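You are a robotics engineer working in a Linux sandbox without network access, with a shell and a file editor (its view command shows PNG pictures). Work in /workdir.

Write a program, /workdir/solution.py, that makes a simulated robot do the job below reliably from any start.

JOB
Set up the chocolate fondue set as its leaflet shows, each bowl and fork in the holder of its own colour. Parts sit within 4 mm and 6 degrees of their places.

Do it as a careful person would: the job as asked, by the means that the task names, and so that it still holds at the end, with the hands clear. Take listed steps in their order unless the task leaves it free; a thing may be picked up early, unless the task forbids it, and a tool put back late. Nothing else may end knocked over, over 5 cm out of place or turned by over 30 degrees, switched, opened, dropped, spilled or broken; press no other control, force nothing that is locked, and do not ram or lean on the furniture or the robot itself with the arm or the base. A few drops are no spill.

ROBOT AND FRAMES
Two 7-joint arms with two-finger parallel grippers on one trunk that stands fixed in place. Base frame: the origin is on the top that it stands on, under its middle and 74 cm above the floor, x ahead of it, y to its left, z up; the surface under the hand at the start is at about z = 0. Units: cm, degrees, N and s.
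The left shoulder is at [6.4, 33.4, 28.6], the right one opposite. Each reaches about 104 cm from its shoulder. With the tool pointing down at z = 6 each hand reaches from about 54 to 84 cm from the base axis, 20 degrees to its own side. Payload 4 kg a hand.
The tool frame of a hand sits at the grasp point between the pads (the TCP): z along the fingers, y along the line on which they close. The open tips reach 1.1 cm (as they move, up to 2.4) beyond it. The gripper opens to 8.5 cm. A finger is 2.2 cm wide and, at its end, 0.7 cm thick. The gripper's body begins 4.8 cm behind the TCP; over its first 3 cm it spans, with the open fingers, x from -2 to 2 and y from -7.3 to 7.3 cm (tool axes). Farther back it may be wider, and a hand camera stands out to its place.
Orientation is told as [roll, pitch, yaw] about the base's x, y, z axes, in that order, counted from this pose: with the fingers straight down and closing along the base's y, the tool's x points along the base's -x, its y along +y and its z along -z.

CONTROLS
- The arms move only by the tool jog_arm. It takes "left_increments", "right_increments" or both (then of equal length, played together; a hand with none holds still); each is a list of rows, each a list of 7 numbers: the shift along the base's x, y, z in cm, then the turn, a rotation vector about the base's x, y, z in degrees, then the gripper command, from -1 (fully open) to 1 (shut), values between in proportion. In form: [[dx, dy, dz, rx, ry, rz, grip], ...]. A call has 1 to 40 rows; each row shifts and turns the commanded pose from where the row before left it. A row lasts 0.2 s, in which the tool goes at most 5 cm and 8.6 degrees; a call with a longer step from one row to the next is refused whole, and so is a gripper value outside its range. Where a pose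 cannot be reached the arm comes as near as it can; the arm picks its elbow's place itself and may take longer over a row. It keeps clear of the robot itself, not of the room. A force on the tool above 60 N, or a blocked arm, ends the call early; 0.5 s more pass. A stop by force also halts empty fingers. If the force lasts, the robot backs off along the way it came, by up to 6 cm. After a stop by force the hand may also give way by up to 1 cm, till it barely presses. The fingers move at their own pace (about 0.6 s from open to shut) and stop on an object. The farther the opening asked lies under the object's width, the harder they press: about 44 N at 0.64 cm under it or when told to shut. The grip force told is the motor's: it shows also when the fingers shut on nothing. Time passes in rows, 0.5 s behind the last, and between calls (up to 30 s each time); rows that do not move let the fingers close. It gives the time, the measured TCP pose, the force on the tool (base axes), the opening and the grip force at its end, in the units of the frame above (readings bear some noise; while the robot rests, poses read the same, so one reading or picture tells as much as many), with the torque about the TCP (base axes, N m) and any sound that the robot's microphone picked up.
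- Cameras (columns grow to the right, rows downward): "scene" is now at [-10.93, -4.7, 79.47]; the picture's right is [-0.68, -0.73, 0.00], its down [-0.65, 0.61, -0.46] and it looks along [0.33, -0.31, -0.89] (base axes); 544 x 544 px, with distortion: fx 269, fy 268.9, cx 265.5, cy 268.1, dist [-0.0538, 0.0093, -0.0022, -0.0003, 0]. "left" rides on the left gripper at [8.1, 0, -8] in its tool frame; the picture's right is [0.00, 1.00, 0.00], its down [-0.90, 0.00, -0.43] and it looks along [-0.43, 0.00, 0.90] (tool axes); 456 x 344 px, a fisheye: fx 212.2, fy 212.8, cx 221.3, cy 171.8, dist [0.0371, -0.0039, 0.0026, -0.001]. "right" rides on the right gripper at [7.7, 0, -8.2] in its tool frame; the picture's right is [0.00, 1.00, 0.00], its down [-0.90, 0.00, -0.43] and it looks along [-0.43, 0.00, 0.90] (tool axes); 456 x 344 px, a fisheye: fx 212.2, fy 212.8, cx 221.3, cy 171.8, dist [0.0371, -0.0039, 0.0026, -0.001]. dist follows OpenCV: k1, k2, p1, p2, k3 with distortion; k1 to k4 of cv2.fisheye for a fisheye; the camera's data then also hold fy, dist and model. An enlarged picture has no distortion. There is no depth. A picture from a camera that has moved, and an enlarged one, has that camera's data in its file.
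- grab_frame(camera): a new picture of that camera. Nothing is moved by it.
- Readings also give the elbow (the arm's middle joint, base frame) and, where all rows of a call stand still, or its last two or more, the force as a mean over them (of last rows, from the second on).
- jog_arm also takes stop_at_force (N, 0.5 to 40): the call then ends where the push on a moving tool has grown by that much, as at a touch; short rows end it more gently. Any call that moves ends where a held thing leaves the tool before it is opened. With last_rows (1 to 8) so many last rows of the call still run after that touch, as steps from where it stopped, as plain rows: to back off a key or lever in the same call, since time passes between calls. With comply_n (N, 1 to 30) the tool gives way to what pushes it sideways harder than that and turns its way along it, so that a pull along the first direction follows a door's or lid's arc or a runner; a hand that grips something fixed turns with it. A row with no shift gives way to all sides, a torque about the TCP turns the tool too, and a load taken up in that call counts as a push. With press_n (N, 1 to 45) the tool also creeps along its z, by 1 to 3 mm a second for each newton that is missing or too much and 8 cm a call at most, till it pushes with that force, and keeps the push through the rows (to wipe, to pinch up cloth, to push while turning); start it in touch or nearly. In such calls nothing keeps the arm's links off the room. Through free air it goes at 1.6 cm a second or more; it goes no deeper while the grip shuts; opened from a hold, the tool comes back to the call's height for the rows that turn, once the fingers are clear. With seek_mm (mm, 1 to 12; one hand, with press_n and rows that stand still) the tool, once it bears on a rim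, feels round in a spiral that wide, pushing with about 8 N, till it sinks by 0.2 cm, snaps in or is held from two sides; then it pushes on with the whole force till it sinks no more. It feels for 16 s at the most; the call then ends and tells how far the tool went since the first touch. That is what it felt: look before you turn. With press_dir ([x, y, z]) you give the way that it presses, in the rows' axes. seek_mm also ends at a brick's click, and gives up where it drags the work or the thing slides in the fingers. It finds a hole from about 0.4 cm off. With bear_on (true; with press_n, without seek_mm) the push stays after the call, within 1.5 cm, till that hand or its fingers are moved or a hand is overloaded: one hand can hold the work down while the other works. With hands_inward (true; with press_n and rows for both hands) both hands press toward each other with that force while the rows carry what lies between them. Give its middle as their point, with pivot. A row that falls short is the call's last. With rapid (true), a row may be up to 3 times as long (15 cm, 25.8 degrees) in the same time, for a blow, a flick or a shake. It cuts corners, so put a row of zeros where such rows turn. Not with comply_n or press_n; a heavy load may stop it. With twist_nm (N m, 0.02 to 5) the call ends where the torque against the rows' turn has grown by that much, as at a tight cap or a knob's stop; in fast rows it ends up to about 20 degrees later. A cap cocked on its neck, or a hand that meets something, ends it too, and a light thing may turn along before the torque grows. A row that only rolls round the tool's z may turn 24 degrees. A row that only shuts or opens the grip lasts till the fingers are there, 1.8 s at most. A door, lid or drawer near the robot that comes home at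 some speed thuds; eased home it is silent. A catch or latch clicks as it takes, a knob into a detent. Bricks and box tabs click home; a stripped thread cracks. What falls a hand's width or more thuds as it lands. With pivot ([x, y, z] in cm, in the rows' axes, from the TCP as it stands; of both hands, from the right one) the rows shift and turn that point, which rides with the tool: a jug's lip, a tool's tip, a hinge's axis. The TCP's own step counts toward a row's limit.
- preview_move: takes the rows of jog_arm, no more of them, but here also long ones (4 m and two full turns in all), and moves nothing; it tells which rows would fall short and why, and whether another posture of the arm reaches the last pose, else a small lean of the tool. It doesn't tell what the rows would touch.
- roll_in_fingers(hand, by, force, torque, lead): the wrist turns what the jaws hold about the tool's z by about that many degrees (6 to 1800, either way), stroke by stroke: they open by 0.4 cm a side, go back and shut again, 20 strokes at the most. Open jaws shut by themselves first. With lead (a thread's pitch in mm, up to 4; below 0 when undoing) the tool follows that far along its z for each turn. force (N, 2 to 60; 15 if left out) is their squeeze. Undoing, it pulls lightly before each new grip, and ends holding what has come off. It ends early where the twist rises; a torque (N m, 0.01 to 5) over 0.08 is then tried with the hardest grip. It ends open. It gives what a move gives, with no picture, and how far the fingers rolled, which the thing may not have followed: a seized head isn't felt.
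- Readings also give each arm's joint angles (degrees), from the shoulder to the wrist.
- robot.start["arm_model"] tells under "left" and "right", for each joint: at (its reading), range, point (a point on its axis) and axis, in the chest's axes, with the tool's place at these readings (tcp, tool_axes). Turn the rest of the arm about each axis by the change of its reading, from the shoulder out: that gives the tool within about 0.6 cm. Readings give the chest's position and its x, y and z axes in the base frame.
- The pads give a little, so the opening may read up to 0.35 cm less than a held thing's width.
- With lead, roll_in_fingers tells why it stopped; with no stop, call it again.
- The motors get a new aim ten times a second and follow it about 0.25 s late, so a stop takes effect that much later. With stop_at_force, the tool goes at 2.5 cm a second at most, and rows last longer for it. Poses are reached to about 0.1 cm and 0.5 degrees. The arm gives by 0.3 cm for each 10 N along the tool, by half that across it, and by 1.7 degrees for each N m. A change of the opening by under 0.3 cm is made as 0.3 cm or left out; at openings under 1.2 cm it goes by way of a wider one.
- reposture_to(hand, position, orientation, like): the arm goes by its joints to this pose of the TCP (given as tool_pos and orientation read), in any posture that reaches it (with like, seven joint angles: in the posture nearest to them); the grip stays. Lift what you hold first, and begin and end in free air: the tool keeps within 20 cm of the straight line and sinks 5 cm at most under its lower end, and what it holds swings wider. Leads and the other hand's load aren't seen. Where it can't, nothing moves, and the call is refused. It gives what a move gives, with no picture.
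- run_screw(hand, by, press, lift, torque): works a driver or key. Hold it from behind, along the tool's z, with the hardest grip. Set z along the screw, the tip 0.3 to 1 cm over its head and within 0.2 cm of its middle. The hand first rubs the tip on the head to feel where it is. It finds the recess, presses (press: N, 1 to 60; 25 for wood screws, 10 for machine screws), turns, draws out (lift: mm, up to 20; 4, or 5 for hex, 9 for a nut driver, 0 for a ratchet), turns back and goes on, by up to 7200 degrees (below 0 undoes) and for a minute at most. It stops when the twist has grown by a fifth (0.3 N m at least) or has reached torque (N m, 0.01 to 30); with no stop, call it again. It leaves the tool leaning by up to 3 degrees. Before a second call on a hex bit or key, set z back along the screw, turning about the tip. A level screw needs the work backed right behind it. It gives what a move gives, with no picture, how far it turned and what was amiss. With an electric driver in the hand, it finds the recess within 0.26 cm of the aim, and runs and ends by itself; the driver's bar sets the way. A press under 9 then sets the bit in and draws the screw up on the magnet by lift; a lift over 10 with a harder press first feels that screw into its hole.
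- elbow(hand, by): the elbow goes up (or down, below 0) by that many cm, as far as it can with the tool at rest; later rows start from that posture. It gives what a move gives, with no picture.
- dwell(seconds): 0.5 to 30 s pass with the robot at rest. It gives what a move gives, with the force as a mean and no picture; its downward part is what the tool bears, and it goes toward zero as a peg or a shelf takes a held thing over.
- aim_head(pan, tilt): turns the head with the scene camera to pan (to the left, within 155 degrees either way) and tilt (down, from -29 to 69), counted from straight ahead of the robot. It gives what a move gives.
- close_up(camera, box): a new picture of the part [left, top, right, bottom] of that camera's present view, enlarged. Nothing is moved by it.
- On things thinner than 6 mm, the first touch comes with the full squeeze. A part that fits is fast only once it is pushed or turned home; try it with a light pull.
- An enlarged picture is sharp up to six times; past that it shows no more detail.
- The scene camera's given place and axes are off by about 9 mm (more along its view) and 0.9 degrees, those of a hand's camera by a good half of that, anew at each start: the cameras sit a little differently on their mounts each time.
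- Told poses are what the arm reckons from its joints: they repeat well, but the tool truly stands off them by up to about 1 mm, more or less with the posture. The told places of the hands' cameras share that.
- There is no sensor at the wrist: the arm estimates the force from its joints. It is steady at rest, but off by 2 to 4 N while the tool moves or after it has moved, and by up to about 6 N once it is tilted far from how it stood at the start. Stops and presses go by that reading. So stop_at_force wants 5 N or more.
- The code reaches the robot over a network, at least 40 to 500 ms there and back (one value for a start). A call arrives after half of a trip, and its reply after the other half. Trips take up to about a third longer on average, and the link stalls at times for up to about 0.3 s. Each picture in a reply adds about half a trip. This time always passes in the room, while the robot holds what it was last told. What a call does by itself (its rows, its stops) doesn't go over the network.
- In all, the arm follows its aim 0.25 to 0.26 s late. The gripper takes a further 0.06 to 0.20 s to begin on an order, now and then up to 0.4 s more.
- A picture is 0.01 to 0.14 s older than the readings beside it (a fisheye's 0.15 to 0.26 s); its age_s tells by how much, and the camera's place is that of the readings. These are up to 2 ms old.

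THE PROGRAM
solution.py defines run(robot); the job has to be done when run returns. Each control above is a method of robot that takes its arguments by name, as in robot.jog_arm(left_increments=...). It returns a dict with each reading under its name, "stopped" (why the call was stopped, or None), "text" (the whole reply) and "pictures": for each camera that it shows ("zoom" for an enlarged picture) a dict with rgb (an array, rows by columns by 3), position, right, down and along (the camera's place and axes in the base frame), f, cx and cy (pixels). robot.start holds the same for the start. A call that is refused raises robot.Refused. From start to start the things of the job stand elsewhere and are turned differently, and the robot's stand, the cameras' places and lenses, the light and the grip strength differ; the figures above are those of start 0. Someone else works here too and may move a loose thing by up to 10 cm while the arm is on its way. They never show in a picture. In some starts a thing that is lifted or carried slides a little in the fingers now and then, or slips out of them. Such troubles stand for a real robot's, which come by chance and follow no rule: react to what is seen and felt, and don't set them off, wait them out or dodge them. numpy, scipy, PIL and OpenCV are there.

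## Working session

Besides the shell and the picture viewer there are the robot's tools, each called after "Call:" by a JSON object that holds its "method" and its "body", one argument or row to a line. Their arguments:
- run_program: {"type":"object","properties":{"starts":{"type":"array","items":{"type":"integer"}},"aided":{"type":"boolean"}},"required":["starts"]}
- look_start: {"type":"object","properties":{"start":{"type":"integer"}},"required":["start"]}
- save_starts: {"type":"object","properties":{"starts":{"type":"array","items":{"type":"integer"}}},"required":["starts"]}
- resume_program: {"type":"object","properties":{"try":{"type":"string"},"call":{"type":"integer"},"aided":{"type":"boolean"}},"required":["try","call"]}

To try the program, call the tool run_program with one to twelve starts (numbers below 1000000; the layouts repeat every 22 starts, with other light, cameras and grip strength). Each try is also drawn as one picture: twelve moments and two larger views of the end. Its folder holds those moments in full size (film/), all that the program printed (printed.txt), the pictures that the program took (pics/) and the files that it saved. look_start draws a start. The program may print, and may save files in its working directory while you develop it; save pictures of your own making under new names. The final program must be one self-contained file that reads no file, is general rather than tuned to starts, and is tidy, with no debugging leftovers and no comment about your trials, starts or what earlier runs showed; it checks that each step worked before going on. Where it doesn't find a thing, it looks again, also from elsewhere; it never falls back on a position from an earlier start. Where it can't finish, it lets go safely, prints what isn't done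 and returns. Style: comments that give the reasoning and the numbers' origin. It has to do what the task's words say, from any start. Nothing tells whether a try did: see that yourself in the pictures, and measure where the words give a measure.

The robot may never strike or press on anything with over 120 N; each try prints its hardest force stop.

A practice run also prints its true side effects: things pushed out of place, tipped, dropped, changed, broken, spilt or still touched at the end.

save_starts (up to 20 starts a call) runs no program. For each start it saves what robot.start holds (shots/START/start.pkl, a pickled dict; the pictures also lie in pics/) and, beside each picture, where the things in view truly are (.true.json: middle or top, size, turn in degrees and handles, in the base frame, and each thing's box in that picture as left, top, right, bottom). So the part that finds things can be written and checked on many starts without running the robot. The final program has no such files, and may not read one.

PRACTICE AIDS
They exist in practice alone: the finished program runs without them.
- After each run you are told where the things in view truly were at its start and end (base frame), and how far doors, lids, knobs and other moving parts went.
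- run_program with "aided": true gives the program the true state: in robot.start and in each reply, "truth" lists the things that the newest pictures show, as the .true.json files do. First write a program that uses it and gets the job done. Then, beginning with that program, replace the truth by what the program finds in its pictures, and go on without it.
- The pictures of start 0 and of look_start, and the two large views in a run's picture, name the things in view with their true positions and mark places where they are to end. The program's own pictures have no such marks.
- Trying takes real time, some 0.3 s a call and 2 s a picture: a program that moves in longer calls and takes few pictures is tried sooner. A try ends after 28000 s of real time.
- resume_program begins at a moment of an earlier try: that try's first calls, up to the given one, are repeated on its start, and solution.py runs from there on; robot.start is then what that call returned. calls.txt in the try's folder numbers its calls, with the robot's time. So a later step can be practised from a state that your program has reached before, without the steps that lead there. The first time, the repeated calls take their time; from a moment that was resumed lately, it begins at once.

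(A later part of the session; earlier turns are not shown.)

```bash
cd /workdir; cat src/f_parts.py src/b_set.py
```

```text
# ------------------------------------------------------------------------------- parts and their grips

# A way to hold a part: outer and inner radius of the wall between the fingers (inner 0: across the
# whole part), the heights of the fingertips and of the wall's top, and the most the hand may lean.
Hold = namedtuple('Hold', 'outer inner low top tilt')
# tool: its pose in the part's frame; kind: the same for grips that differ only by the part's symmetry;
# opening: that of the fingers as they come in; way: the direction in which the hand leaves.
Grip = namedtuple('Grip', 'tool width opening cost kind way', defaults=(UP,))


def pinch(hold, tilt, side=0):
    """The tool's pose for a hold on an upright part, closing along y, and the width that it holds."""
    # The piece of a leaning pad that is below the top reaches this far each way from the pad's
    # lowest corner; the part is centred on it. A pad is 2.2 cm wide.
    lean, bite, sign = np.radians(abs(tilt)), hold.top - hold.low, np.sign(tilt) or 1
    ahead, behind = min(2.2 * np.cos(lean), bite / (np.tan(lean) + 1e-9)), bite * np.tan(lean)
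    width = 2 * hold.outer
    if hold.inner:    # the flat inner pad spans a chord of the wall
        width = hold.outer - np.sqrt(hold.inner ** 2 - (ahead + behind) ** 2 / 4)
    corner = np.array([sign * (behind - ahead) / 2, side * (hold.outer - width / 2), hold.low])
    R = leaning(0, tilt)
    return Pose(corner - R @ (1.1 * sign, 0, fingertip(width)), R), round(width, 1)


def is_lying(pose):
    return angle_between(pose.axis, UP) > 40


class Thing:
    def __init__(self, name, shape):
        self.name, self.shape, self.pose = name, shape, None

    @property
    def solids(self):
        return [self.pose @ solid for solid in self.shape.solids] if self.pose else []

    @property
    def middle(self):
        return self.solids[0].pose.p

    def bounds(self, margin=0.0):
        return np.vstack([solid.grown(margin).skin(10) for solid in self.solids])


class Part(Thing):
    """seat: its place on the board; depth: how far it sinks in there; on: the part that carries it."""

    def __init__(self, name, shape, holds, seat, depth, on=None, slot=None):
        super().__init__(name, shape)
        self.holds, self.seat, self.depth, self.on = holds, Pose(seat), depth, on
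        self.home = self.slot = slot    # its pose in the rack; slot only while it stands there
        self.rest = None    # its measured pose on the board, once it is seated
        self.play = IN_RACK if slot else ON_TABLE
        self.radius = shape.solids[0].half[0]
        self.is_rod, self.can_lie = self.radius < 1, 2 * self.radius < FULL_OPENING
        self.is_fork = shape in FORKS.values()
        self.skin = np.vstack([solid.skin(1.0) for solid in shape.solids])

    @property
    def is_untouched(self):
        return self.play in (IN_RACK, ON_TABLE)

    def standing_grips(self):
        for rank, hold in enumerate(self.holds):
            for tilt, side in grid(span(hold.tilt, 5), (1, -1) if hold.inner else (0,)):
                tool, width = pinch(hold, tilt, side)
                for azimuth in range(0, 360, 10):
                    turned = spun(azimuth) @ tool
                    if self.shape is not POT or abs(heading(turned.p)) > 50:    # clear of the handle
                        kind = rank, tilt, side, azimuth % (self.shape.symmetry or 10)
                        yield Grip(turned, width, width + 1.8, rank + (tilt / 25) ** 2, kind)

    def lying_grips(self, pose, rods, shares, bites):
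        """Grips across the rods of a fallen part, at shares of their half length, the tips passing the axis by a bite.

        A hand that leans by 45 degrees can stand the part up in one turn. Beside something tall
        it also tips sideways.
        """
        for rod, *kind in product(rods, shares, bites, range(0, 360, 30), span(54, 9), (0, 12, -12)):
            share, bite, yaw, tilt, roll = kind
            height = rod.pose.p[2] + share * rod.half[2]
            tool, width = pinch(Hold(rod.half[0], 0, -bite, max(0, -bite), tilt), tilt)
            frame = Pose(pose @ (height * UP), turn(z=heading(pose.axis) + yaw) @ turn(x=roll))
            tool = pose.inverse() @ frame @ tool
            if abs(tool.R[2, 1]) < 0.1:
                cost = (tilt / 25) ** 2 + (angle_between(tool.axis, -UP) / 25) ** 2 + abs(roll) / 4 - bite
                yield Grip(tool, width, width + 1.1, cost - height / 10 + 4 * (abs(share) > 1), (width, *kind))

    def grips(self, pose):
        """The ways to take the part at a pose, the plainest first."""
        grips = []
        if not is_lying(pose):
            # The fingers close about level, and a rod's lower end points the camera's way to be seen.
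            grips = [grip for grip in self.standing_grips() if abs(pose.R[2] @ grip.tool.R[:, 1]) < 0.17
                     and not (self.is_rod and grip.tool.R[2, 0] > 0.01)]
        elif self.is_rod:    # flat on the table, it leaves 0.6 cm under its axis
            grips = self.lying_grips(pose, self.shape.rods, (-1.15, -0.7, 0, 0.7, 1.15), (0.9, 0.4))
        elif self.can_lie:
            grips = self.lying_grips(pose, self.shape.rods, (-0.7, 0, 0.7), (0.9, 0))
        return sorted(grips, key=lambda grip: grip.cost)

    def straddles(self, pose):
        """Ways to set the fingertips on a lying rod, 0.85 cm apart so that it cannot roll from under them."""
        grips = self.lying_grips(pose, self.shape.rods[:1], (-0.8, 0, 0.8), (-0.42,))
        return [grip._replace(opening=0.85) for grip in grips]


def leaflet_steps():
    """The parts in the leaflet's order. The fingertips stay 0.25 cm or more above each holder's rim."""
    cup = Part('burner cup', CUP, [Hold(2.4, 0, 0.75, 2.1, 45)], (0, 0, BOARD_TOP), 0.5)
    light = Part('tea light', TEA_LIGHT, [Hold(1.9, 0, 0.8, 1.55, 40)], (0, 0, BOARD_TOP + 1.4), 0.7)
    legs = [Part(f'leg {i + 1}', LEG, [Hold(0.6, 0, 4.5, 7.5, 45)], (*LEG_SOCKETS[i], BOARD_TOP), 1.8,
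                 slot=RACK_LEGS[i]) for i in range(3)]
    ring = Part('pot ring', RING, [Hold(6.4, 3.5, 0.35, 1.8, 25)], (0, 0, 7.9), 1.2)
    # Beside the column and the ring there is room only for a hand that holds the bowl by its wall.
    bowls = [Part(f'{colour} bowl', BOWLS[colour], [Hold(2.7, 0, 1.1, 3.2, 45), Hold(2.7, 2.4, 1.5, 3.2, 40)],
                  (*place, BOARD_TOP), 0.6) for colour, place in BOWL_HOLDERS.items()]
    pot = Part('pot', POT, [Hold(5.2, 4.8, 4.0, 6.6, 30)], (0, 0, 9.1), 0.6, ring)
    lid = Part('lid', LID, [Hold(1.2, 0, 2.2, 3.6, 30)], (0, 0, 15.1), 0.6, pot)
    forks = [Part(f'{colour} fork', FORKS[colour], [Hold(0.6, 0, 12.2, 15.5, 45)], (*place, BOARD_TOP), 6.0,
                  slot=RACK_FORKS[colour]) for colour, place in FORK_TUBES.items()]
    return [cup, light, *legs, ring, *bowls, pot, lid, *forks]


# ------------------------------------------------------------------------------------ the fondue set

# The side of a circle that shows as an edge, seen from the camera. On a black thing only the contour
# shows: its side is a pair, the slopes of the two faces that meet there, of which just one is seen.
ALL, NEAR, FAR = 0, 1, -1
Circle = namedtuple('Circle', 'radius z side x y', defaults=(ALL, 0.0, 0.0))


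class Shape:
    """A thing in its own frame: the origin is under its middle, z is up.

    solids: what it fills; circles and rods: what shows as edges; spots: (colour, points) pairs;
    landmarks: (x, y, shape) of round features to search for; symmetry: the least turn that
    leaves it the same, 0 if it is round.
    """

    def __init__(self, solids=(), circles=(), rods=(), spots=(), landmarks=None, symmetry=0):
        self.solids, self.circles, self.rods, self.spots = solids, circles, rods, spots
        self.landmarks, self.symmetry = landmarks or [(0, 0, self)], symmetry

    def outline(self, eye=None):
        """Edge points and their directions as seen from an eye; without one, the upper rims only."""
        edges = [(np.zeros((0, 3)), np.zeros((0, 3)), np.zeros(0, bool))]
        for c in self.circles:
            out = around(1, 0, 16 if eye is None else int(20 + 14 * c.radius))
            ring = out * c.radius + (c.x, c.y, c.z)
            if eye is None:
                shown = np.full(len(out), c.side == ALL and c.z > 0.5)
            elif c.side in (ALL, NEAR, FAR):
                shown = (c.side == ALL) | (c.side * (unit(eye - ring) * out).sum(1) > 0.1)
            else:
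                normals = [np.cos(slope) * out + np.sin(slope) * UP for slope in np.radians(c.side)]
                shown = ((eye - ring) * normals).sum(2).prod(0) < 0
            edges.append((ring[shown], np.cross(UP, out[shown]), np.full(shown.sum(), c.side != ALL)))
        for rod in self.rods if eye is not None else ():
            x, y, _ = rod.pose.inverse() @ eye
            radius, length = rod.half[0], rod.half[2]
            if np.hypot(x, y) > 1.5 * radius:
                heights = np.linspace(-length, length, int(3 + 8 * length))
                for side in np.array([1, -1]) * np.arccos(radius / np.hypot(x, y)):
                    t = np.arctan2(y, x) + side
                    line = radius * np.array([np.cos(t), np.sin(t), 0]) + np.outer(heights, UP)
                    along = np.tile(np.sign(side) * rod.pose.axis, (len(line), 1))
                    edges.append((rod.pose @ line, along, np.zeros(len(line), bool)))
        points, along, halved = map(np.concatenate, zip(*edges))
        shown = np.ones(len(points), bool)
        for solid in self.solids if eye is not None else ():
            # Half circles may lie in a hollow, which the solid round them does not model.
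            shown &= (solid.grown(-0.03).entry(eye, points) > 1) | halved & (solid.distance(points) < 0.1)
        return points[shown], along[shown]


def column(low, high, x=0.0, y=0.0):
    return np.c_[np.full(5, x), np.full(5, y), np.linspace(low, high, 5)]


# The board's x points to its front edge, the one between the red and the green holder.
BOARD_TOP = 1.6
BOWL_HOLDERS = {'blue': (-7.5, -9.5), 'red': (7.5, -9.5), 'yellow': (-7.5, 9.5), 'green': (7.5, 9.5)}
FORK_TUBES = {'blue': (-1.9, -11.2), 'red': (1.9, -11.2), 'yellow': (-1.9, 11.2), 'green': (1.9, 11.2)}
LEG_SOCKETS = around(5.2, 0, 3, first=60)[:, :2]

# The rack's x points from the row of forks to the row of legs.
RACK_TOP = 0.8
RACK_LEGS = [Pose((0, y, RACK_TOP)) for y in (-5, 0, 5)]
RACK_FORKS = {colour: Pose((-4.3, y, RACK_TOP))
              for colour, y in (('blue', -6.9), ('green', -2.3), ('yellow', 2.3), ('red', 6.9))}


def board_shape():
    solids = [block((-11, 11), (-13, 13), (0, BOARD_TOP - 0.05)), drum(2.85, BOARD_TOP, 2.1)]
    circles = [Circle(2.85, 2.1, FAR), Circle(2.85, BOARD_TOP, NEAR), Circle(2.45, BOARD_TOP, FAR),
               Circle(2.45, 1.95, NEAR)]
    rods, spots, landmarks = [], [], []
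    for colour, (x, y) in BOWL_HOLDERS.items():
        solids.append(drum(3.15, BOARD_TOP, 2.2, x, y))
        circles += [Circle(3.15, 2.2, ALL, x, y), Circle(3.15, BOARD_TOP, NEAR, x, y),
                    Circle(2.75, BOARD_TOP, FAR, x, y)]
        spots.append((colour, around(2.95, 2.0, 12, x, y)))
        if colour != 'yellow':    # too like the wood to be searched for
            rim = Shape(circles=[Circle(2.95, 2.0)], spots=[(colour, around(2.95, 2.0, 12))])
            landmarks.append((x, y, rim))
    for colour, (x, y) in FORK_TUBES.items():
        solids.append(drum(0.785, BOARD_TOP, 7.6, x, y))
        circles.append(Circle(0.785, 7.6, ALL, x, y))
        rods.append(drum(0.785, 2.0, 7.3, x, y))
        spots.append((colour, column(2.5, 7.0, x, y)))
    for x, y in LEG_SOCKETS:
        solids.append(drum(1.0, BOARD_TOP, 3.4, x, y))
        circles += [Circle(1.0, 3.4, FAR, x, y), Circle(1.0, BOARD_TOP, NEAR, x, y)]
        rods.append(drum(1.0, 1.9, 3.1, x, y))
    return Shape(solids, circles, rods, spots, landmarks, symmetry=360)


def bowl_shape(colour):
    return Shape([drum(2.7, 0, 3.2)], [Circle(2.7, 3.2), Circle(2.4, 3.2), Circle(2.7, 0.1)],
                 [drum(2.7, 0.4, 2.9)], [(colour, around(2.5, 3.15, 12))])


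def fork_shape(colour):
    """The handle has 2 mm chamfers. The prongs mirror their surroundings and give no sure edges."""
    return Shape([drum(0.6, 9.4, 15.3), drum(0.4, 9.2, 15.5), drum(0.2, 0, 9.2)],
                 [Circle(0.4, 15.5), Circle(0.6, 15.3), Circle(0.6, 9.4), Circle(0.4, 9.2)],
                 [drum(0.6, 9.7, 15.0), drum(0.2, 2.8, 8.7)], [(colour, column(10.0, 15.0))])


LEG = Shape([drum(0.6, 0, 7.5)],
            [Circle(0.45, 7.5, (45, 90)), Circle(0.6, 7.35, (0, 45)),
             Circle(0.6, 0.15, (0, -45)), Circle(0.45, 0, (-45, -90))],
            [drum(0.6, 0.4, 7.1)], [('black', column(2.2, 7.0))])
CUP = Shape([drum(2.4, 0, 2.1)],
            [Circle(2.4, 2.1), Circle(2.1, 2.1, NEAR), Circle(1.95, 1.95, FAR), Circle(2.4, 0.05)],
            [drum(2.4, 0.4, 1.8)], [('plain', around(1.5, 2.0, 8))])
TEA_LIGHT = Shape([drum(1.9, 0, 1.55)], [Circle(1.9, 1.55), Circle(1.9, 0.05)],
                  [drum(1.9, 0.3, 1.3)], [('cream', around(1.2, 1.5, 8))])
# The ring's sockets lie under its white dots.
RING = Shape([drum(6.4, 1.2, 1.8)] + [drum(1.1, 0, 1.2, x, y) for x, y in LEG_SOCKETS],
             [Circle(6.4, 1.8, FAR), Circle(6.4, 1.2, NEAR), Circle(3.5, 1.6, NEAR), Circle(3.5, 1.2, FAR)]
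             + [Circle(0.5, 1.8, ALL, x, y) for x, y in LEG_SOCKETS],
             spots=[('black', around(4.2, 1.8, 6)), ('pale', around(5.2, 1.8, 3, first=60))],
             landmarks=[(0, 0, Shape(circles=[Circle(6.4, 1.5), Circle(3.5, 1.5)],
                                     spots=[('black', around(4.2, 1.8, 8))]))], symmetry=120)
# The pot's handle points along its x.
POT = Shape([drum(5.2, 2.0, 6.6), drum(4.2, 0, 2.0), bar((5.2, 0, 4.65), (10.0, 0, 4.65), 0.85)],
            [Circle(5.2, 6.6), Circle(4.8, 6.6)],
            [bar((5.8, 0, 4.65), (7.5, 0, 4.65), 0.85), bar((7.7, 0, 4.65), (9.5, 0, 4.65), 0.85)],
            [('orange', around(5.0, 6.6, 12)), ('orange', np.linspace((6.5, 0, 4.65), (9.4, 0, 4.65), 6))],
            landmarks=[(0, 0, Shape(circles=[Circle(5.2, 6.6), Circle(4.8, 6.6)],
                                    spots=[('orange', around(5.0, 6.6, 12))]))], symmetry=360)
LID = Shape([drum(5.3, 0, 0.83), drum(3.0, 0.83, 1.5), drum(1.1, 1.5, 3.6)],
            [Circle(5.3, 0.83), Circle(1.1, 3.5, FAR)], [drum(1.1, 2.7, 3.3)],
            [('orange', np.vstack([around(4.3, 1.0, 8), around(2.5, 1.4, 4)]))])
# The leaflet is 42 cm wide and leans back by 26 degrees from its lower edge.
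SHEET = Pose(R=turn(y=-26))
LEAFLET = Shape([SHEET @ block((-3, 0), (-21, 21), (0, 36))],
                rods=[SHEET @ bar(a, b, 0.01) for a, b in (((0, -21, 0.2), (0, 21, 0.2)),
                      ((0, -21, 0), (0, -21, 28)), ((0, 21, 0), (0, 21, 28)))])
BOARD = board_shape()
BOWLS = {colour: bowl_shape(colour) for colour in BOWL_HOLDERS}
FORKS = {colour: fork_shape(colour) for colour in FORK_TUBES}


def rack_shape(items=()):
    """The rack. Counting the (slot, shape) items that stand in it as part of it makes it easy to find."""
    tubes = [drum(0.8, RACK_TOP, 6.8, *slot.p[:2]) for slot in RACK_FORKS.values()]
    sockets = [drum(1.0, RACK_TOP, 2.0, *slot.p[:2]) for slot in RACK_LEGS]
    solids = [block((-6.8, 2.5), (-9.5, 9.5), (0, RACK_TOP - 0.05)), *tubes, *sockets]
    return Shape(solids + [slot @ solid for slot, shape in items for solid in shape.solids],
                 [Circle(s.half[0], s.pose.p[2] + s.half[2], ALL, *s.pose.p[:2]) for s in tubes + sockets],
                 tubes + [slot @ LEG.rods[0] for slot, shape in items if shape is LEG],
                 [(colour, slot @ points) for slot, shape in items for colour, points in shape.spots],
                 [(*slot.p[:2], Shape(spots=[(shape.spots[0][0], column(11, 16))]))
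                  for slot, shape in items if shape is not LEG], symmetry=360)
```

```bash
cd /workdir; cat src/c_vision.py
```

```text
# ------------------------------------------------------------------------------------------ seeing

# Hue, half width of the hue and least saturation, measured with the grey table top taken as white.
HUES = {'red': (4, 14, 0.4), 'orange': (23, 12, 0.35), 'yellow': (41, 14, 0.5),
        'green': (112, 55, 0.25), 'blue': (230, 35, 0.3)}
# Least brightness of things without a colour, the table top being 1.
GREYS = {'plain': 0.2, 'pale': 0.7, 'cream': 1.05}


class View:
    """One undistorted picture, with the poses of camera and tool, and the solids that block it."""

    def __init__(self, picture, camera, tool, screens, white):
        self.camera, self.tool, self.white, self.maps = camera, tool, white, {}
        self.f, self.centre = picture['f'], np.array([picture['cx'], picture['cy']])
        self.rgb = np.asarray(picture['rgb'], np.float32) / 255
        self.size = np.array(self.rgb.shape[1::-1])
        # The root lifts edges between dark things to the level of those between bright ones.
        self.smooth = cv2.GaussianBlur(np.sqrt(self.rgb), (0, 0), 0.7)
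        self.free_depth = self.enlarged(self.depths(screens).min(0))

    def depths(self, solids):
        """How far ahead each solid begins, for every third pixel."""
        pixels = np.dstack(np.meshgrid(*(np.arange(1, n, 3) for n in self.size)))
        ends = self.camera @ np.dstack([(pixels - self.centre) / self.f, np.ones(pixels.shape[:2])])
        return np.array([solid.entry(self.camera.p, ends) for solid in solids])

    def enlarged(self, image):
        return cv2.resize(image, tuple(self.size), interpolation=cv2.INTER_NEAREST)

    def among(self, solids, colour):
        """A copy for a quick search: the solids block it, and the colour counts less on those that have it."""
        view, depths, match = copy(self), self.depths(solids), 0
        labels = self.enlarged(np.where(np.isinf(depths.min(0)), 0, 1 + depths.argmin(0)).astype(np.uint8))
        for purer in (0, 0.22):    # wood passes for yellow, but its saturation is that much lower
            share = self.colour_map(colour, purer)
            own = np.bincount(labels.ravel(), share.ravel()) / (np.bincount(labels.ravel()) + 1)
            match = np.maximum(match, share - 1.5 * cv2.dilate(own[labels] * (labels > 0), np.ones((7, 7))))
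        view.maps = {**self.maps, colour: match}
        view.free_depth = np.minimum(self.free_depth, self.enlarged(depths.min(0)))
        return view

    def slender(self, colour):
        """A copy in which the colour counts as far as it stands out from the 5 cm round it, as a rod's does."""
        view, share = copy(self), np.maximum(self.maps[colour], 0).astype(np.float32)
        view.maps = {colour: share - cv2.blur(share, (int(5 * self.f / self.camera.p[2]) | 1,) * 2)}
        return view

    def project(self, points, camera=None):
        camera = camera or self.camera
        local = (points - camera.p) @ camera.R
        return local[..., :2] / np.maximum(local[..., 2:], 1e-3) * self.f + self.centre

    def normals(self, points, along):
        x, y = np.moveaxis(unit(self.project(points + 0.01 * along) - self.project(points)), -1, 0)
        return np.stack([-y, x], -1)

    def sample(self, image, pixels):
        x, y = np.moveaxis(np.clip(np.rint(pixels), 0, self.size - 1).astype(int), -1, 0)
        return image[y, x]

    def scale(self, points):
        """Pixels to a cm at the points."""
        return self.f / np.linalg.norm(points.reshape(-1, 3).mean(0) - self.camera.p)

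    def shows(self, points, solids=()):
        pixels = self.project(points)
        shown = ((pixels > 4) & (pixels < self.size - 5)).all(-1)
        shown &= (points - self.camera.p) @ self.camera.axis < self.sample(self.free_depth, pixels)
        for solid in solids:
            shown[shown] = solid.entry(self.camera.p, points[shown]) > 1
        return shown

    def outline(self, shape, pose, others):
        """The edge points of a shape that this picture should show, in the shape's frame."""
        points, along = shape.outline(pose.inverse() @ self.camera.p)
        shown = self.shows(pose @ points, others)
        return points[shown], along[shown]

    def edge_field(self, pixels, normals, blur):
        """How strongly edges there have the given normal (1 at best, -1 across it), and any normal."""
        if blur not in self.maps:
            dx, dy = (cv2.Sobel(self.smooth, cv2.CV_32F, i, 1 - i, scale=1 / 8) for i in (1, 0))
            # With the angle doubled, light-to-dark and dark-to-light add up while grain cancels.
            doubled = np.dstack([(dx * dx - dy * dy).sum(2), (2 * dx * dy).sum(2)])
            power = (dx * dx + dy * dy).sum(2, keepdims=True)
            self.maps[blur] = cv2.GaussianBlur(doubled / (power + 0.03 ** 2), (0, 0), blur)
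        x, y = np.moveaxis(normals, -1, 0)
        a, b = np.moveaxis(self.sample(self.maps[blur], pixels), -1, 0)
        return a * (x * x - y * y) + b * 2 * x * y, np.hypot(a, b)

    def colour_map(self, name, purer=0):
        """From 0 to 1, how well each pixel has the colour."""
        hue, saturation, value = cv2.split(cv2.cvtColor(self.rgb / self.white, cv2.COLOR_RGB2HSV))
        if name in HUES:
            middle, width, least = HUES[name]
            return ramp(np.abs(wrap(hue - middle)), width, width / 2) * ramp(saturation - least - purer, -0.15, 0.1)
        if name in GREYS:
            return ramp(value, GREYS[name], GREYS[name] + 0.2) * ramp(saturation, 0.35, 0.25)
        return ramp(value, 0.6, 0.45) * ramp(value * saturation, 0.2, 0.1)

    def colour(self, name, pixels):
        if name not in self.maps:
            self.maps[name] = self.colour_map(name)
        return self.sample(self.maps[name], pixels)

    def nearest_edges(self, points, along, reach):
        """For each point the clearest edge of its direction within reach pixels, and if there is one."""
        pixels, normals = self.project(points), self.normals(points, along)
        steps = np.arange(-reach - 1, reach + 1.01, 0.5)
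        profile = 0
        for side in (-1, 0, 1):
            line = (pixels + side * normals[:, ::-1] * (1, -1))[:, None] + normals[:, None] * steps[:, None]
            profile += cv2.remap(self.smooth, line.astype(np.float32), None, cv2.INTER_CUBIC,
                                 borderMode=cv2.BORDER_REPLICATE) / 3
        slope = np.linalg.norm(profile[:, 2:] - profile[:, :-2], axis=2)
        before, here, after = slope[:, :-2], slope[:, 1:-1], slope[:, 2:]
        steps = steps[2:-2]
        aligned, strength = self.edge_field(line[:, 2:-2], normals[:, None], 1.0)
        peak = (here >= after) & (here > before) & (here > 0.02) & (aligned > 0.7 * strength)
        merit = np.where(peak, np.sqrt(here) * np.exp(-0.5 * (steps / (0.6 * reach)) ** 2), 0)
        best = np.arange(len(points)), merit.argmax(1)
        offset = steps[best[1]] + 0.25 * (before - after)[best] / ((before - 2 * here + after)[best] - 1e-9)
        return pixels + normals * offset[:, None], normals, merit[best] > 0


def fit(shape, pose, views, others, spread, frame=None, reaches=(4, 2.5, 2), start=0, seat_spread=()):
    """Move a shape till its outline lies on the pictures' edges.

    spread: how far it may be off, as three shifts and three turns in the frame's axes; start: a
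    first guess at these. With seat_spread the camera's seat on the hand is fitted too, and the
    views are set right.
    Returns the pose and the share of the outline that lies on an edge.
    """
    frame = frame or Pose(pose.p)
    # A dark rod looks up to a pixel thinner on each side, which would pass for distance. So
    # the last unknowns are how much each of a thin shape's rods seems to swell.
    girths = [rod.half[0] for rod in shape.rods if shape.solids[0].half[0] < 1]
    spread = np.r_[spread, seat_spread, np.ones(len(girths))]
    cameras = [view.camera for view in views]

    def placed(x):
        seat = Pose(x[6:9], turn(*x[9:12])) if seat_spread else Pose()
        return pose.nudged(x, frame), [camera @ seat for camera in cameras]

    def misses(x):
        now, eyes = placed(x)
        swells = x[len(x) - len(girths):]
        return np.concatenate([[]] + [
            (((views[i].project(now @ points, eyes[i]) - found) * normals).sum(1) + sides @ swells) / grain
            for i, points, found, normals, sides, grain in matches])

    x = np.zeros(len(spread))
    x[:6] = start
    for reach in reaches:
        now, matches, count = placed(x)[0], [], 0
        for i, view in enumerate(views):
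            points, along = view.outline(shape, now, others)
            if len(points):
                # The shapes are true to about 0.4 mm; in near views that is more than a pixel.
                grain = max(1, 0.04 * view.scale(now @ points))
                found, normals, good = view.nearest_edges(now @ points, along @ now.R.T, reach * grain)
                sides = abs(along[:, 2:]) * np.isclose(np.hypot(points[:, :1], points[:, 1:2]), girths)
                matches.append((i, points[good], found[good], normals[good], sides[good], grain))
                count += len(points)
        for _ in range(4):
            miss = misses(x)
            slopes = np.stack([(misses(x + 1e-3 * e) - miss) / 1e-3 for e in np.eye(len(x))], 1)
            # Cauchy weights shut out foreign edges.
            weighted = slopes.T / (1 + (miss / max(0.5, reach / 5)) ** 2)
            x = x - np.linalg.solve(weighted @ slopes + np.diag(spread ** -2.0), weighted @ miss + x / spread ** 2)
        for view, camera in zip(views, placed(x)[1]):
            view.camera = camera
    return placed(x)[0], (np.abs(misses(x)) < 1).sum() / max(count, 30)


def colour_match(shape, poses, views, others):
    """For each pose, from 0 to 1, how well the shape's spots have their colours."""
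    shares = []
    for colour, spots in shape.spots:
        points = np.array([pose @ spots for pose in poses])
        shown = np.array([view.shows(points, others) for view in views])
        totals = (np.array([view.colour(colour, view.project(points)) for view in views]) * shown).sum(2)
        # Glare bleaches a thing in some views, so the best view counts as much as all together.
        best = (totals / np.maximum(shown.sum(2), 0.6 * len(spots))).max(0)
        shares.append((best + totals.sum(0) / np.maximum(shown.sum((0, 2)), 2)) / 2)
    return np.mean(shares, 0)


def edge_matches(shape, pose, steps, frame, views, others, tolerance, count=1):
    """(score, step) for the few steps from a pose that lay its outline along most edges, within tolerance cm."""
    moves = frame.R @ Rotation.from_rotvec(steps[:, 3:], degrees=True).as_matrix() @ frame.R.T
    turns = (moves @ pose.R).transpose(0, 2, 1).astype(np.float32)
    places = (frame @ steps[:, :3] + moves @ (pose.p - frame.p))[:, None].astype(np.float32)
    total, weight = np.zeros(len(steps)), 20    # a few points alone prove little
    for view in views:
        points, along = shape.outline(pose.inverse() @ view.camera.p)
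        free = np.ones(len(points), bool)
        for solid in others:
            free &= solid.entry(view.camera.p, pose @ points) > 1
        keep = np.flatnonzero(free)[::1 + free.sum() // 120]
        if len(keep):
            points, along = points[keep] @ turns + places, along[keep] @ turns
            blur = np.ceil(0.5 * tolerance * view.scale(points[0]))
            aligned, _ = view.edge_field(view.project(points), view.normals(points, along), blur)
            # A hidden point counts as a middling one, so that no pose wins by showing more of itself.
            shown = view.shows(points)
            total += np.where(shown, aligned, aligned[shown].mean() if shown.any() else 0).sum(1)
            weight += len(keep) * shown.any()
    corners, best = shape.solids[0].skin(50) @ turns + places, []
    while len(best) < count and total.max() > -np.inf:
        best.append((total.max() / weight, steps[total.argmax()]))
        total[np.linalg.norm(corners - corners[total.argmax()], axis=2).max(1) < 2.5 * tolerance] = -np.inf
    return best


# Glare and like colours can wipe out half of a thing's outline, and a third of it can fall on
# foreign edges by chance. The share that counts as seen lies between.
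SEEN = 0.4
# How a thing may differ from its expected pose, in three shifts and three turns: how far it is
# searched for and how far a fit may move it from there; and the share of its outline that proves it.
Play = namedtuple('Play', 'search spread proof', defaults=(0.55,))
ON_TABLE = Play((0.9, 0.9, 0, 0, 0, 6), (1, 1, 0.1, 0.1, 0.1, 5))
IN_RACK = Play((1.2, 1.2, 0, 4, 4, 0), (1, 1, 0.05, 2, 2, 1))
IN_FINGERS = Play((0.6, 0, 1.2, 0, 10, 0), (0.07, 0.05, 0.07, 0.7, 2, 1))
# Seen from the side, a fork's swing about the closing line shows less than blur does, so it is left as taken.
BROADSIDE = Play((0, 0, 1.2, 0, 0, 0), (0.01, 0.05, 0.1, 0.7, 0.01, 1))
IN_SEAT = Play((0.75, 0.75, 0, 4, 4, 0), (0.3, 0.3, 0.1, 2, 2, 3))
ROUGHLY_KNOWN = Play((0.6, 0.6, 0.6, 0, 0, 0), (1, 1, 1, 10, 10, 10))
FALLEN = Play((0.6, 0.6, 0, 0, 0, 0), (0.5, 0.5, 0.1, 1, 1, 2), 0.45)
LYING_FLAT = FALLEN._replace(spread=(0.5, 0.5, 0.005, 0.02, 0.02, 2))


def locate(shape, pose, views, others, play, frame):
    """Fit from the expected pose and from the likeliest others; the expected one wins a close call."""
    steps = grid(*(span(half, step) for half, step in zip(play.search, (0.15,) * 3 + (2.0,) * 3)))
    fits = [fit(shape, pose, views, others, play.spread, frame)]
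    wider = np.hypot(play.spread, np.divide(play.search, 3))
    for _, step in edge_matches(shape, pose, steps, frame, views, others, 0.12, 4):
        fits.append(fit(shape, pose, views, others, wider, frame, start=step))
    return max(fits, key=lambda result: result[1] + 0.05 * (result is fits[0]))


def landmark_places(mark, places, views, others, count):
    """The few best of many places for a round feature that stands upright."""
    rim, along = mark.outline()
    colour, spots = mark.spots[0]
    score, seen = np.zeros(len(places)), np.zeros(len(places))
    for view in views:
        shown = np.flatnonzero(view.shows(places + spots.mean(0), others))
        seen[shown] += 1
        match = view.colour(colour, view.project(places[shown, None] + spots)).mean(1)
        shown, match = shown[match > 0.15], match[match > 0.15]
        if len(rim):
            points = places[shown, None] + rim
            match *= view.edge_field(view.project(points), view.normals(points, along), 1.5)[0].mean(1)
        score[shown] += match
    score /= seen + 1    # one picture alone proves little
    best = []
    while len(best) < count and score.max(initial=0) > 0:
        best.append(places[score.argmax()])
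        score[np.linalg.norm(places - best[-1], axis=1) < 1.5] = 0
    return best


UPRIGHT = (1, 1, 0.002, 0.002, 0.002, 5)    # the spread of a fit that keeps a thing flat on the table


def search(shape, places, views, others):
    """Candidates (merit, pose) for an upright thing, the best first."""
    found = []
    for x, y, mark in shape.landmarks:
        for place in landmark_places(mark, places, views, others, 2 if len(shape.landmarks) > 1 else 5):
            yaws = np.arange(0, shape.symmetry or 1, 2.0)
            poses = [Pose(place) @ spun(yaw) @ Pose((-x, -y, 0)) for yaw in yaws]
            matches = colour_match(shape, poses, views, others)
            if matches.max() > 0.2:
                turns = wrap(yaws[matches > 0.75 * matches.max()] - yaws[matches.argmax()])
                steps = grid(span(0.6, 0.2), span(0.6, 0.2), [0], [0], [0], turns)
                pose = poses[matches.argmax()]
                (_, step), = edge_matches(shape, pose, steps, Pose(place), views, others, 0.2)
                pose, edges = fit(shape, pose.nudged(step, Pose(place)), views, others, UPRIGHT)
                found.append((edges * colour_match(shape, [pose], views, others)[0], pose))
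    return sorted(found, key=lambda candidate: -candidate[0])


ATTITUDES = [turn(z=azimuth) @ turn(y=tilt) for tilt in range(0, 181, 18)
             for azimuth in np.linspace(0, 360, max(1, round(20 * np.sin(np.radians(tilt)))), endpoint=False)]


def fit_fallen(shape, pose, views, others):
    """(merit, pose) from a rough pose, in views that see only past the other things (see View.among)."""
    middle = pose @ shape.solids[0].pose.p
    # The attitudes lie 18 degrees apart, so a rod's ends may at first be 0.8 cm off.
    reaches = [max(3, cm * min(25, views[0].scale(middle))) for cm in (0.8, 0.5, 0.3)] + [2.5, 2]
    pose, edges = fit(shape, pose, views, [], ROUGHLY_KNOWN.spread, Pose(middle), reaches)
    skin = pose @ np.vstack([solid.skin(1.5) for solid in shape.solids])
    if skin[:, 2].min() < -0.6 or min(skin[:, 2].min(), *gaps(skin, others, 1)) > 0.8:    # it has to rest on something
        return 0, pose
    # The run of the edges tells a fork's shaft from a vein in the table top.
    (run, _), = edge_matches(shape, pose, np.zeros((1, 6)), pose, views, [], 0.25)
    # A short fall seldom turns a thing over, which decides where both ends look alike.
    odds = 1 + 0.15 * pose.axis[2]
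    return odds * edges * run * colour_match(shape, [pose], views, [])[0], pose


def search_fallen(shape, middles, views, others, guesses=()):
    """Candidates (merit, pose) for a thing that may lie any way round, the best first."""
    body, colour = shape.solids[0], shape.spots[0][0]
    radius, _, length = body.half
    skin = np.vstack([solid.skin(1.5) for solid in shape.solids])
    views = [view.among(others, colour) for view in views]
    found = [fit_fallen(shape, guess, views, others) for guess in guesses]
    mark, marked, slack = shape.landmarks[0][2], views, 0
    if length > radius:    # a rod is sought as a patch of its colour, anywhere along it
        mark, slack = Shape(spots=[(colour, around(0.3, body.pose.p[2], 4))]), length - radius
        marked = [view.slender(colour) for view in views]
    steps = grid(*[span(0.6, 0.3)] * 3, [0], [0], [0])
    count = 10 if colour == 'black' else 5    # shadows are black too
    for place in landmark_places(mark, middles - body.pose.p, marked, [], count):
        middle = place + body.pose.p
        nearest = sorted(views, key=lambda view: -view.scale(middle) * view.shows(middle[None])[0])[:4]
        poses = [Pose(middle, R) @ Pose(along * UP) @ body.pose.inverse()
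                 for R, along in product(ATTITUDES, span(slack, 0.8))]
        poses = [pose for pose in poses if (pose @ skin)[:, 2].min() > -2]
        colours, rough = colour_match(shape, poses, nearest, []), []
        for pose in compress(poses, colours >= (0.85 if slack else 0.6) * colours.max()):
            (score, step), = edge_matches(shape, pose, steps, pose, nearest, [], 0.3)
            rough.append((score, pose.nudged(step, pose)))
        poses = [pose for _, pose in sorted(rough, key=lambda candidate: -candidate[0])[:3]]
        for pose in poses + [poses[0] @ body.pose @ Pose(R=turn(x=180)) @ body.pose.inverse()]:
            turned = [pose @ spun(yaw) for yaw in range(0, shape.symmetry or 1, 3)]
            found.append(fit_fallen(shape, turned[colour_match(shape, turned, nearest, []).argmax()], nearest, others))
    return sorted(found, key=lambda candidate: -candidate[0])
```

```bash
cd /workdir; cat dev/lib.py dev/replay.py dev/hook.py; ls runs/031_start24 runs/031_start24/dbg | head -40
```

```text
"dev: load the sources as one namespace"
import glob,types,sys,pickle,json,time
sol=types.ModuleType('sol')
exec(compile(''.join(open(f).read() for f in sorted(glob.glob('/workdir/src/[a-z]_*.py'))),'sol','exec'),sol.__dict__)
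globals().update({k:v for k,v in sol.__dict__.items() if not k.startswith('__')})
np.set_printoptions(precision=2,suppress=True,linewidth=170)
def overlay(view,items,size=456,gamma=0.8,others=()):
    k=size/view.size[0]
    im=cv2.resize((255*view.rgb[...,::-1]**gamma).astype(np.uint8),(size,size),interpolation=cv2.INTER_CUBIC)
    for it in items:
        shape,pose=it[:2]; col=it[2] if len(it)>2 else (255,0,255)
        P,_=view.outline(shape,pose,others)
        for u in view.project(pose@P): cv2.circle(im,tuple(int(v) for v in np.round(((u+.5)*k-.5)*16)),11,col,-1,cv2.LINE_AA,4)
    return im
def mosaic(ims,cols,out='/tmp/a.png'):
    ims=list(ims)
    while len(ims)%cols: ims.append(ims[0]*0)
    cv2.imwrite(out,np.vstack([np.hstack(ims[i:i+cols]) for i in range(0,len(ims),cols)]))
def truth_pose(t):
    n=t['name']; c=np.array(t['centre'],float); yaw=t['yaw']
    p=np.r_[c[:2],t['foot_top_z'][0]]
    if n=='fondue pot': return Pose(p,turn(z=yaw-90))@Pose((-2.35,0,0))
    return Pose(p,turn(z=yaw-90))
"dev: rebuild views from a run's recording"
import sys;sys.path.insert(0,'/workdir/dev')
from lib import *
import re
def stream(path):
    f=open(path,'rb')
    while True:
        try: yield pickle.load(f)
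        except EOFError: return
class Run:
    def __init__(s,d):
        s.d=d=glob.glob('/workdir/runs/%s*'%d)[0]; s.calls=list(stream(d+'/rec.pkl')); st=s.calls[0][2]
        m=re.search(r'seat \[(.*?)\] \[(.*?)\]',open(d+'/log.txt').read())
        s.seat=Pose([float(x) for x in m[1].split()],turn(*[float(x) for x in m[2].split()]))
        s.mount=tool_pose(st).inverse()@camera_pose(st['pictures']['right'])
    def view(s,n):
        pic=s.calls[n][2]['pictures']['zoom']; told=camera_pose(pic); tool=told@s.mount.inverse()
        w=[c[2]['right_grip_width'] for c in s.calls[:n+1] if 'right_grip_width' in c[2]][-1]
        return View(pic,told@s.seat,tool,[tool@x.grown(.2) for x in finger_solids(w)],np.ones(3,'f')*.6)
    def truth(s,n,name): return [t for t in s.calls[n][2].get('truth',[]) if t['name']==name]
class Player:
    "plays a recording back to the program, as long as it makes the same calls"
    class Refused(Exception): pass
    def __init__(s,d): s.run=Run(d); s.start=s.run.calls[0][2]; s.n=0
    def __getattr__(s,name):
        def call(**k):
            s.n+=1
            if s.n>=len(s.run.calls) or s.run.calls[s.n][0]!=name: raise EOFError((s.n,name))
            return s.run.calls[s.n][2]
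        return call
def P_(t): return None if t is None else Pose(*t)
def cases(d):
    r=Run(d); out=[]
    for c in stream(r.d+'/cases.pkl'):
        c['run']=r; c['n']=c['views'][-1][0]; out.append(c)
    return out
def restore(c):
    r=c['run']; p=Player.__new__(Player); p.run=r; p.start=r.calls[0][2]; j=Job(p); j.arm.white=c['white']; j.arm.seat=r.seat
    for t in j.things: t.pose=P_(c['poses'].get(t.name))
    if 'slots' in c:
        for q in j.parts: q.slot=q.slot if q.name in c['slots'] else None; q.rest=P_(c['rests'][q.name])
        j.unknown,=[Solid(P_(a),h,k) for a,h,k in c['unknown']]
    j.inner_table=block((5,43),(-78,j.unknown.pose.p[1]-j.unknown.half[1]-2.5),(-1,20))
    V=[View(r.calls[n][2]['pictures']['zoom'],P_(cam),P_(tool),[Solid(P_(a),h,k) for a,h,k in scr],c['white']) for n,scr,cam,tool in c['views']]
    thing=[t for t in j.things if t.name==c['name']][0]
    if c['kind']=='measure_load': j.load=thing; j.held=P_(c['held']); j.grip=Grip(None,c['width'],0,0,None)
    return j,thing,V


# ================= development instrumentation =================
import pickle as _pk, time as _tm, traceback as _tb, os as _os
_L = open('log.txt', 'w')
def _log(*a):
    print(*a, file=_L, flush=True)
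np.set_printoptions(precision=2, suppress=True, linewidth=200)
class _Rec:
    def __init__(s, robot):
        s.r = robot; s.start = robot.start; s.Refused = robot.Refused; s.n = 0; s.truth = {}; s.t = 0; s.drop = None
        s.f = open('rec.pkl', 'wb'); _pk.dump(('start', {}, robot.start), s.f); s.note(robot.start)
    def note(s, r):
        s.t = r.get('t', s.t)
        if r.get('pictures'): s.truth = r.get('truth', [])
    def __getattr__(s, name):
        def call(**k):
            forced = name == 'jog_arm' and s.drop
            if forced:
                rows = k['right_increments']; at = int(s.drop[0] * len(rows)); g = 1 - 2 * (s.drop[1] + 1.2) / 8.5; s.drop = None
                k = dict(right_increments=(rows[:at] + [row[:6] + [g] for row in rows[at:at + 4]] + [[0] * 6 + [1]] * 4)[-40:])
            r = getattr(s.r, name)(**k); s.n += 1; s.note(r)
            if forced: r = dict(r, stopped='FORCED the held thing left the tool')
            _pk.dump((name, k, r), s.f); s.f.flush()
            if name == 'jog_arm' and 'right_increments' in k:
                extra = [l for l in r['text'].split('\n') if not l.startswith(('t:', 'left_', 'right', 'chest', 'head'))]
                if r['stopped'] and 'left the tool' in r['stopped']: _log('  DROP')
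                _log('    #%d jog %d rows t=%.0f' % (s.n, len(k['right_increments']), s.t), np.array(r['right_tool_pos']), 'F', r['right_wrist_force'], 'w', r['right_grip_width'], 'q', np.round(r['right_joint angles']).astype(int), (r['stopped'] or '')[:70], *[e[:100] for e in extra if not e.startswith('stopped')])
            return r
        return call
_NAMES = {'pot': 'fondue pot', 'lid': 'fondue pot lid', 'board': 'fondue board'}
def _true(job, thing):
    n = thing.name; n = _NAMES.get(n, n).replace(' bowl', ' dip bowl').replace(' fork', ' fondue fork')
    if n.startswith('leg'): n = 'stand leg'
    c = [t for t in job.arm.robot.truth if t['name'] == n]
    if not c or not thing.pose: return ''
    h = c[0]['size'][2] / 2; mid = thing.pose @ np.array([2.35 if n == 'fondue pot' else 0, 0, h])
    t = min(c, key=lambda t: np.linalg.norm(mid - t['centre']))
    return 'vs truth %s tilt %s foot %.1f yaw %.0f' % (mid - t['centre'], t['tilt'], t['foot_top_z'][0], wrap(heading(thing.pose.R[:, 0]) - t['yaw'] + 90))
_K = [0]
def _draw(job, thing, views, tag):
    _os.makedirs('dbg', exist_ok=True)
    for v in views[-1:]:
        im = cv2.resize((255 * v.rgb[..., ::-1] ** 0.75).astype(np.uint8), (456, 456))
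        if thing.pose:
            P, _ = v.outline(thing.shape, thing.pose, job.solids(thing))
            for u in v.project(thing.pose @ P): cv2.circle(im, tuple(int(x) for x in np.round(u * 16)), 11, (255, 0, 255), -1, cv2.LINE_AA, 4)
        cv2.imwrite('dbg/%03d_%s_%s.png' % (job.arm.robot.n, thing.name.replace(' ', ''), tag), im)
def _desc(p):
    return '%s tilt %.1f' % (p.p, angle_between(p.axis, UP)) if p else 'None'
def _wrap(cls, name, after):
    if not hasattr(cls, name): return
    f = getattr(cls, name)
    def g(s, *a, **k):
        t = _tm.process_time()
        try: r = f(s, *a, **k)
        except Setback as e:
            if not getattr(e, 'told', 0): _log('  !! Setback in', name, ':', e); e.told = 1
            raise
        after(s, r, _tm.process_time() - t, *a, **k); return r
    setattr(cls, name, g)
def _m(s, r, t, thing, views, *a, **k):
    _log('  measure', thing.name, r if isinstance(r, bool) else '%.2f' % r, _desc(thing.pose), _true(s, thing)); _draw(s, thing, views, 'm')
def _ml(s, r, t, views, *a, **k):
    _log('  load', '%.2f' % r, 'held', s.held.p, turn_vector(s.held.R @ s._h0.R.T), 'slid', s.held.p - s._h0.p, _true(s, s.load), 'cpu %.1f' % t); _draw(s, s.load, views, 'h')
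def _cg(s, r, t, part, pose):
    if not r[1]: return _log('== %s #%d no grip' % (part.name, s.arm.robot.n), _desc(pose), 'cpu %.1f' % t)
    tool = pose @ r[1].tool
    _log('== %s #%d' % (part.name, s.arm.robot.n), _desc(pose), 'cost %.1f' % r[0], 'polar', s.arm.polar(tool)[0], 'lean %.0f slant %.0f' % (angle_between(tool.axis, -UP), angle_between(r[1].tool.axis, -UP)), 'w', r[1].width, 'way', r[1].way, 'cpu %.1f' % t)
def _truths(s, part):
    n = _NAMES.get(part.name, part.name).replace(' bowl', ' dip bowl').replace(' fork', ' fondue fork')
    return [(t['centre'], t['tilt']) for t in s.arm.robot.truth if t['name'] == n or n[:3] == 'leg' == t['name'][-3:]]
_wrap(Scene, 'measure', _m); _wrap(Scene, 'measure_load', _ml); _wrap(Job, 'best_grip', _cg)
_wrap(Scene, 'find_standing', lambda s, r, t, thing, *a, **k: _log('  find', thing.name, r, _desc(thing.pose), _true(s, thing), 'cpu %.1f' % t))
_wrap(Scene, 'find_fallen', lambda s, r, t, thing, *a, **k: _log('  REFIND', thing.name, r, '#%d' % s.arm.robot.n, _desc(thing.pose), _truths(s, thing), 'cpu %.1f' % t))
_wrap(Job, 'best_drag', lambda s, r, t, part: _log('  DRAG', '%.1f' % r[0], r[1] and r[1].kind, r[2], 'cpu %.1f' % t))
_wrap(Job, 'hover', lambda s, r, t, part, *a, **k: _log('  hover errors', np.array(s.errors(part))))
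_wrap(Job, 'check_seat', lambda s, r, t, part, *a, **k: s.errors(part)[0] < 3 and _log('  SEAT', part.name, r, np.array(s.errors(part))))
_wrap(Job, 'best_resting', lambda s, r, t, part, sl: r[1] and _log('  ASIDE', sl, '%.1f' % r[0], r[1] and _desc(r[1] @ s.held), 'cpu %.1f' % t))
_wrap(Job, 'settle', lambda s, r, t, part, *a, **k: _log('  PUT' if r else '  !! GAVE UP', part.name, 't=%.0f' % s.arm.robot.t))
def _tk(s, r, t, part): s._h0 = s.held
_wrap(Job, 'take', _tk)
for _n in 'travel', 'look_for': _wrap(Scene, _n, lambda *a, **k: None)
_wrap(Job, 'put', lambda *a, **k: None)
_wrap(Scene, 'calibrate', lambda s, r, t, *a: _log('  seat', s.arm.seat.p, turn_vector(s.arm.seat.R), 'board', s.board.pose.p, _true(s, s.board)))
_wrap(Arm, 'route', lambda s, r, t, *a: _log('    route top %.0f n %d cpu %.1f' % (max(p.p[2] for p in r), len(r), t)))
_sf = search_fallen
def search_fallen(*a):
    r = _sf(*a); _log('   cands', *['%.2f %s;' % (m, _desc(p)) for m, p in r[:4]]); return r
if _FORCE:
    import re as _re
    _travel, _done = Scene.travel, set()
    def _tr(s, end):
        if s.load and _re.search(_FORCE, s.load.name) and s.load.name not in _done:
            _done.add(s.load.name)
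            s.arm.robot.drop = (np.random.default_rng(int(abs(s.arm.aim.p[0]) * 1000)).uniform(0.05, 0.95), s.grip.width)
        _travel(s, end)
    Scene.travel = _tr
    ATTEMPTS = ATTEMPTS[:7]
    class _Gone(Exception): pass
    _fa = Job.find_again
    def _find_again(s, part, **k):
        try: _fa(s, part, **k)
        except Setback:
            part.misses = getattr(part, 'misses', 0) + 1
            t = [t for t in s.arm.robot.truth if t['name'].split()[0] == part.name.split()[0] and t['name'][-4:] == part.name[-4:]]
            if part.misses > 1 or t and t[0]['centre'][2] < -9: raise _Gone
            raise
    Job.find_again = _find_again
    def _work(s):
        s.survey()
        if 'WIND' in _FORCE:
            a = s.arm; s.travel(a.from_polar((36, 30, 40, 0), FINGERS_DOWN))
            a.readings = a.robot.reposture_to(hand='right', position=a.readings['right_tool_pos'], orientation=a.readings['right_orientation'], like=[-130, -7, -160, 82, 0, 92, 0]); a.aim = a.tool
            _log('WOUND', a.readings['right_joint angles'])
        for part in s.parts:
            if part.on and not part.on.rest or 'ring' in part.name and not all(p.rest for p in s.parts[2:5]): continue
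            try: s.settle(part)
            except _Gone: _log('  !! GONE', part.name)
    Job.work = _work
_wrap(Arm, 'unwind', lambda s, r, t: _log('  UNWOUND', s.readings['right_joint angles'], s.readings['text'][-200:]))
_C = open('cases.pkl', 'wb')
_P = lambda p: None if p is None else (p.p, p.R)
_S = lambda ss: [(_P(x.pose), x.half, x.is_round) for x in ss]
_vi = View.__init__
_ROBOT = [None]
def _vinit(s, picture, camera, tool, screens, white):
    _vi(s, picture, camera, tool, screens, white); s._rec = (_ROBOT[0].n, _S(screens))
View.__init__ = _vinit
def _case(name):
    f = getattr(Scene, name)
    def g(s, *a, **k):
        thing, views = (s.load, a[0]) if name == 'measure_load' else a[:2]
        _pk.dump(dict(kind=name, name=thing.name, args=[tuple(x) if isinstance(x, tuple) else x for x in a[2:]], kw=k, white=s.arm.white, held=_P(s.held), width=s.grip and s.grip.width, slots=[p.name for p in s.parts if p.slot], rests={p.name: _P(p.rest) for p in s.parts}, unknown=_S([s.unknown]),
                      poses={t.name: _P(t.pose) for t in s.things}, views=[(*v._rec, _P(v.camera), _P(v.tool)) for v in views]), _C); _C.flush()
        return f(s, *a, **k)
    setattr(Scene, name, g)
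_case('measure'); _case('measure_load'); _case('find_fallen'); _case('find_standing')
_run = run
_print = print
def print(*a, **k):
    if k: _print(*a, **k)
    elif a[0].startswith(('Not done', 'The fondue', 'stopped', 'CRASH')): _print(a[0][:100]); _log(*a)
def run(robot):
    _ROBOT[0] = _Rec(robot)
    try: _run(_ROBOT[0])
    except BaseException:
        _log(_tb.format_exc()); print('CRASH', _tb.format_exc()[-80:])
runs/031_start24:
calls.txt
cases.pkl
dbg
film
film.png
log.txt
pics
printed.txt
rec.pkl
solution.py

runs/031_start24/dbg:
029_burnercup_m.png
033_burnercup_m.png
039_board_m.png
039_burnercup_h.png
046_board_m.png
046_burnercup_m.png
049_tealight_m.png
053_tealight_m.png
059_board_m.png
059_tealight_h.png
066_board_m.png
066_tealight_m.png
069_leg1_m.png
073_leg1_m.png
079_board_m.png
079_leg1_h.png
084_board_m.png
084_leg1_h.png
089_board_m.png
089_leg1_m.png
092_leg2_m.png
096_leg2_m.png
103_board_m.png
103_leg2_h.png
108_board_m.png
108_leg2_h.png
113_board_m.png
```

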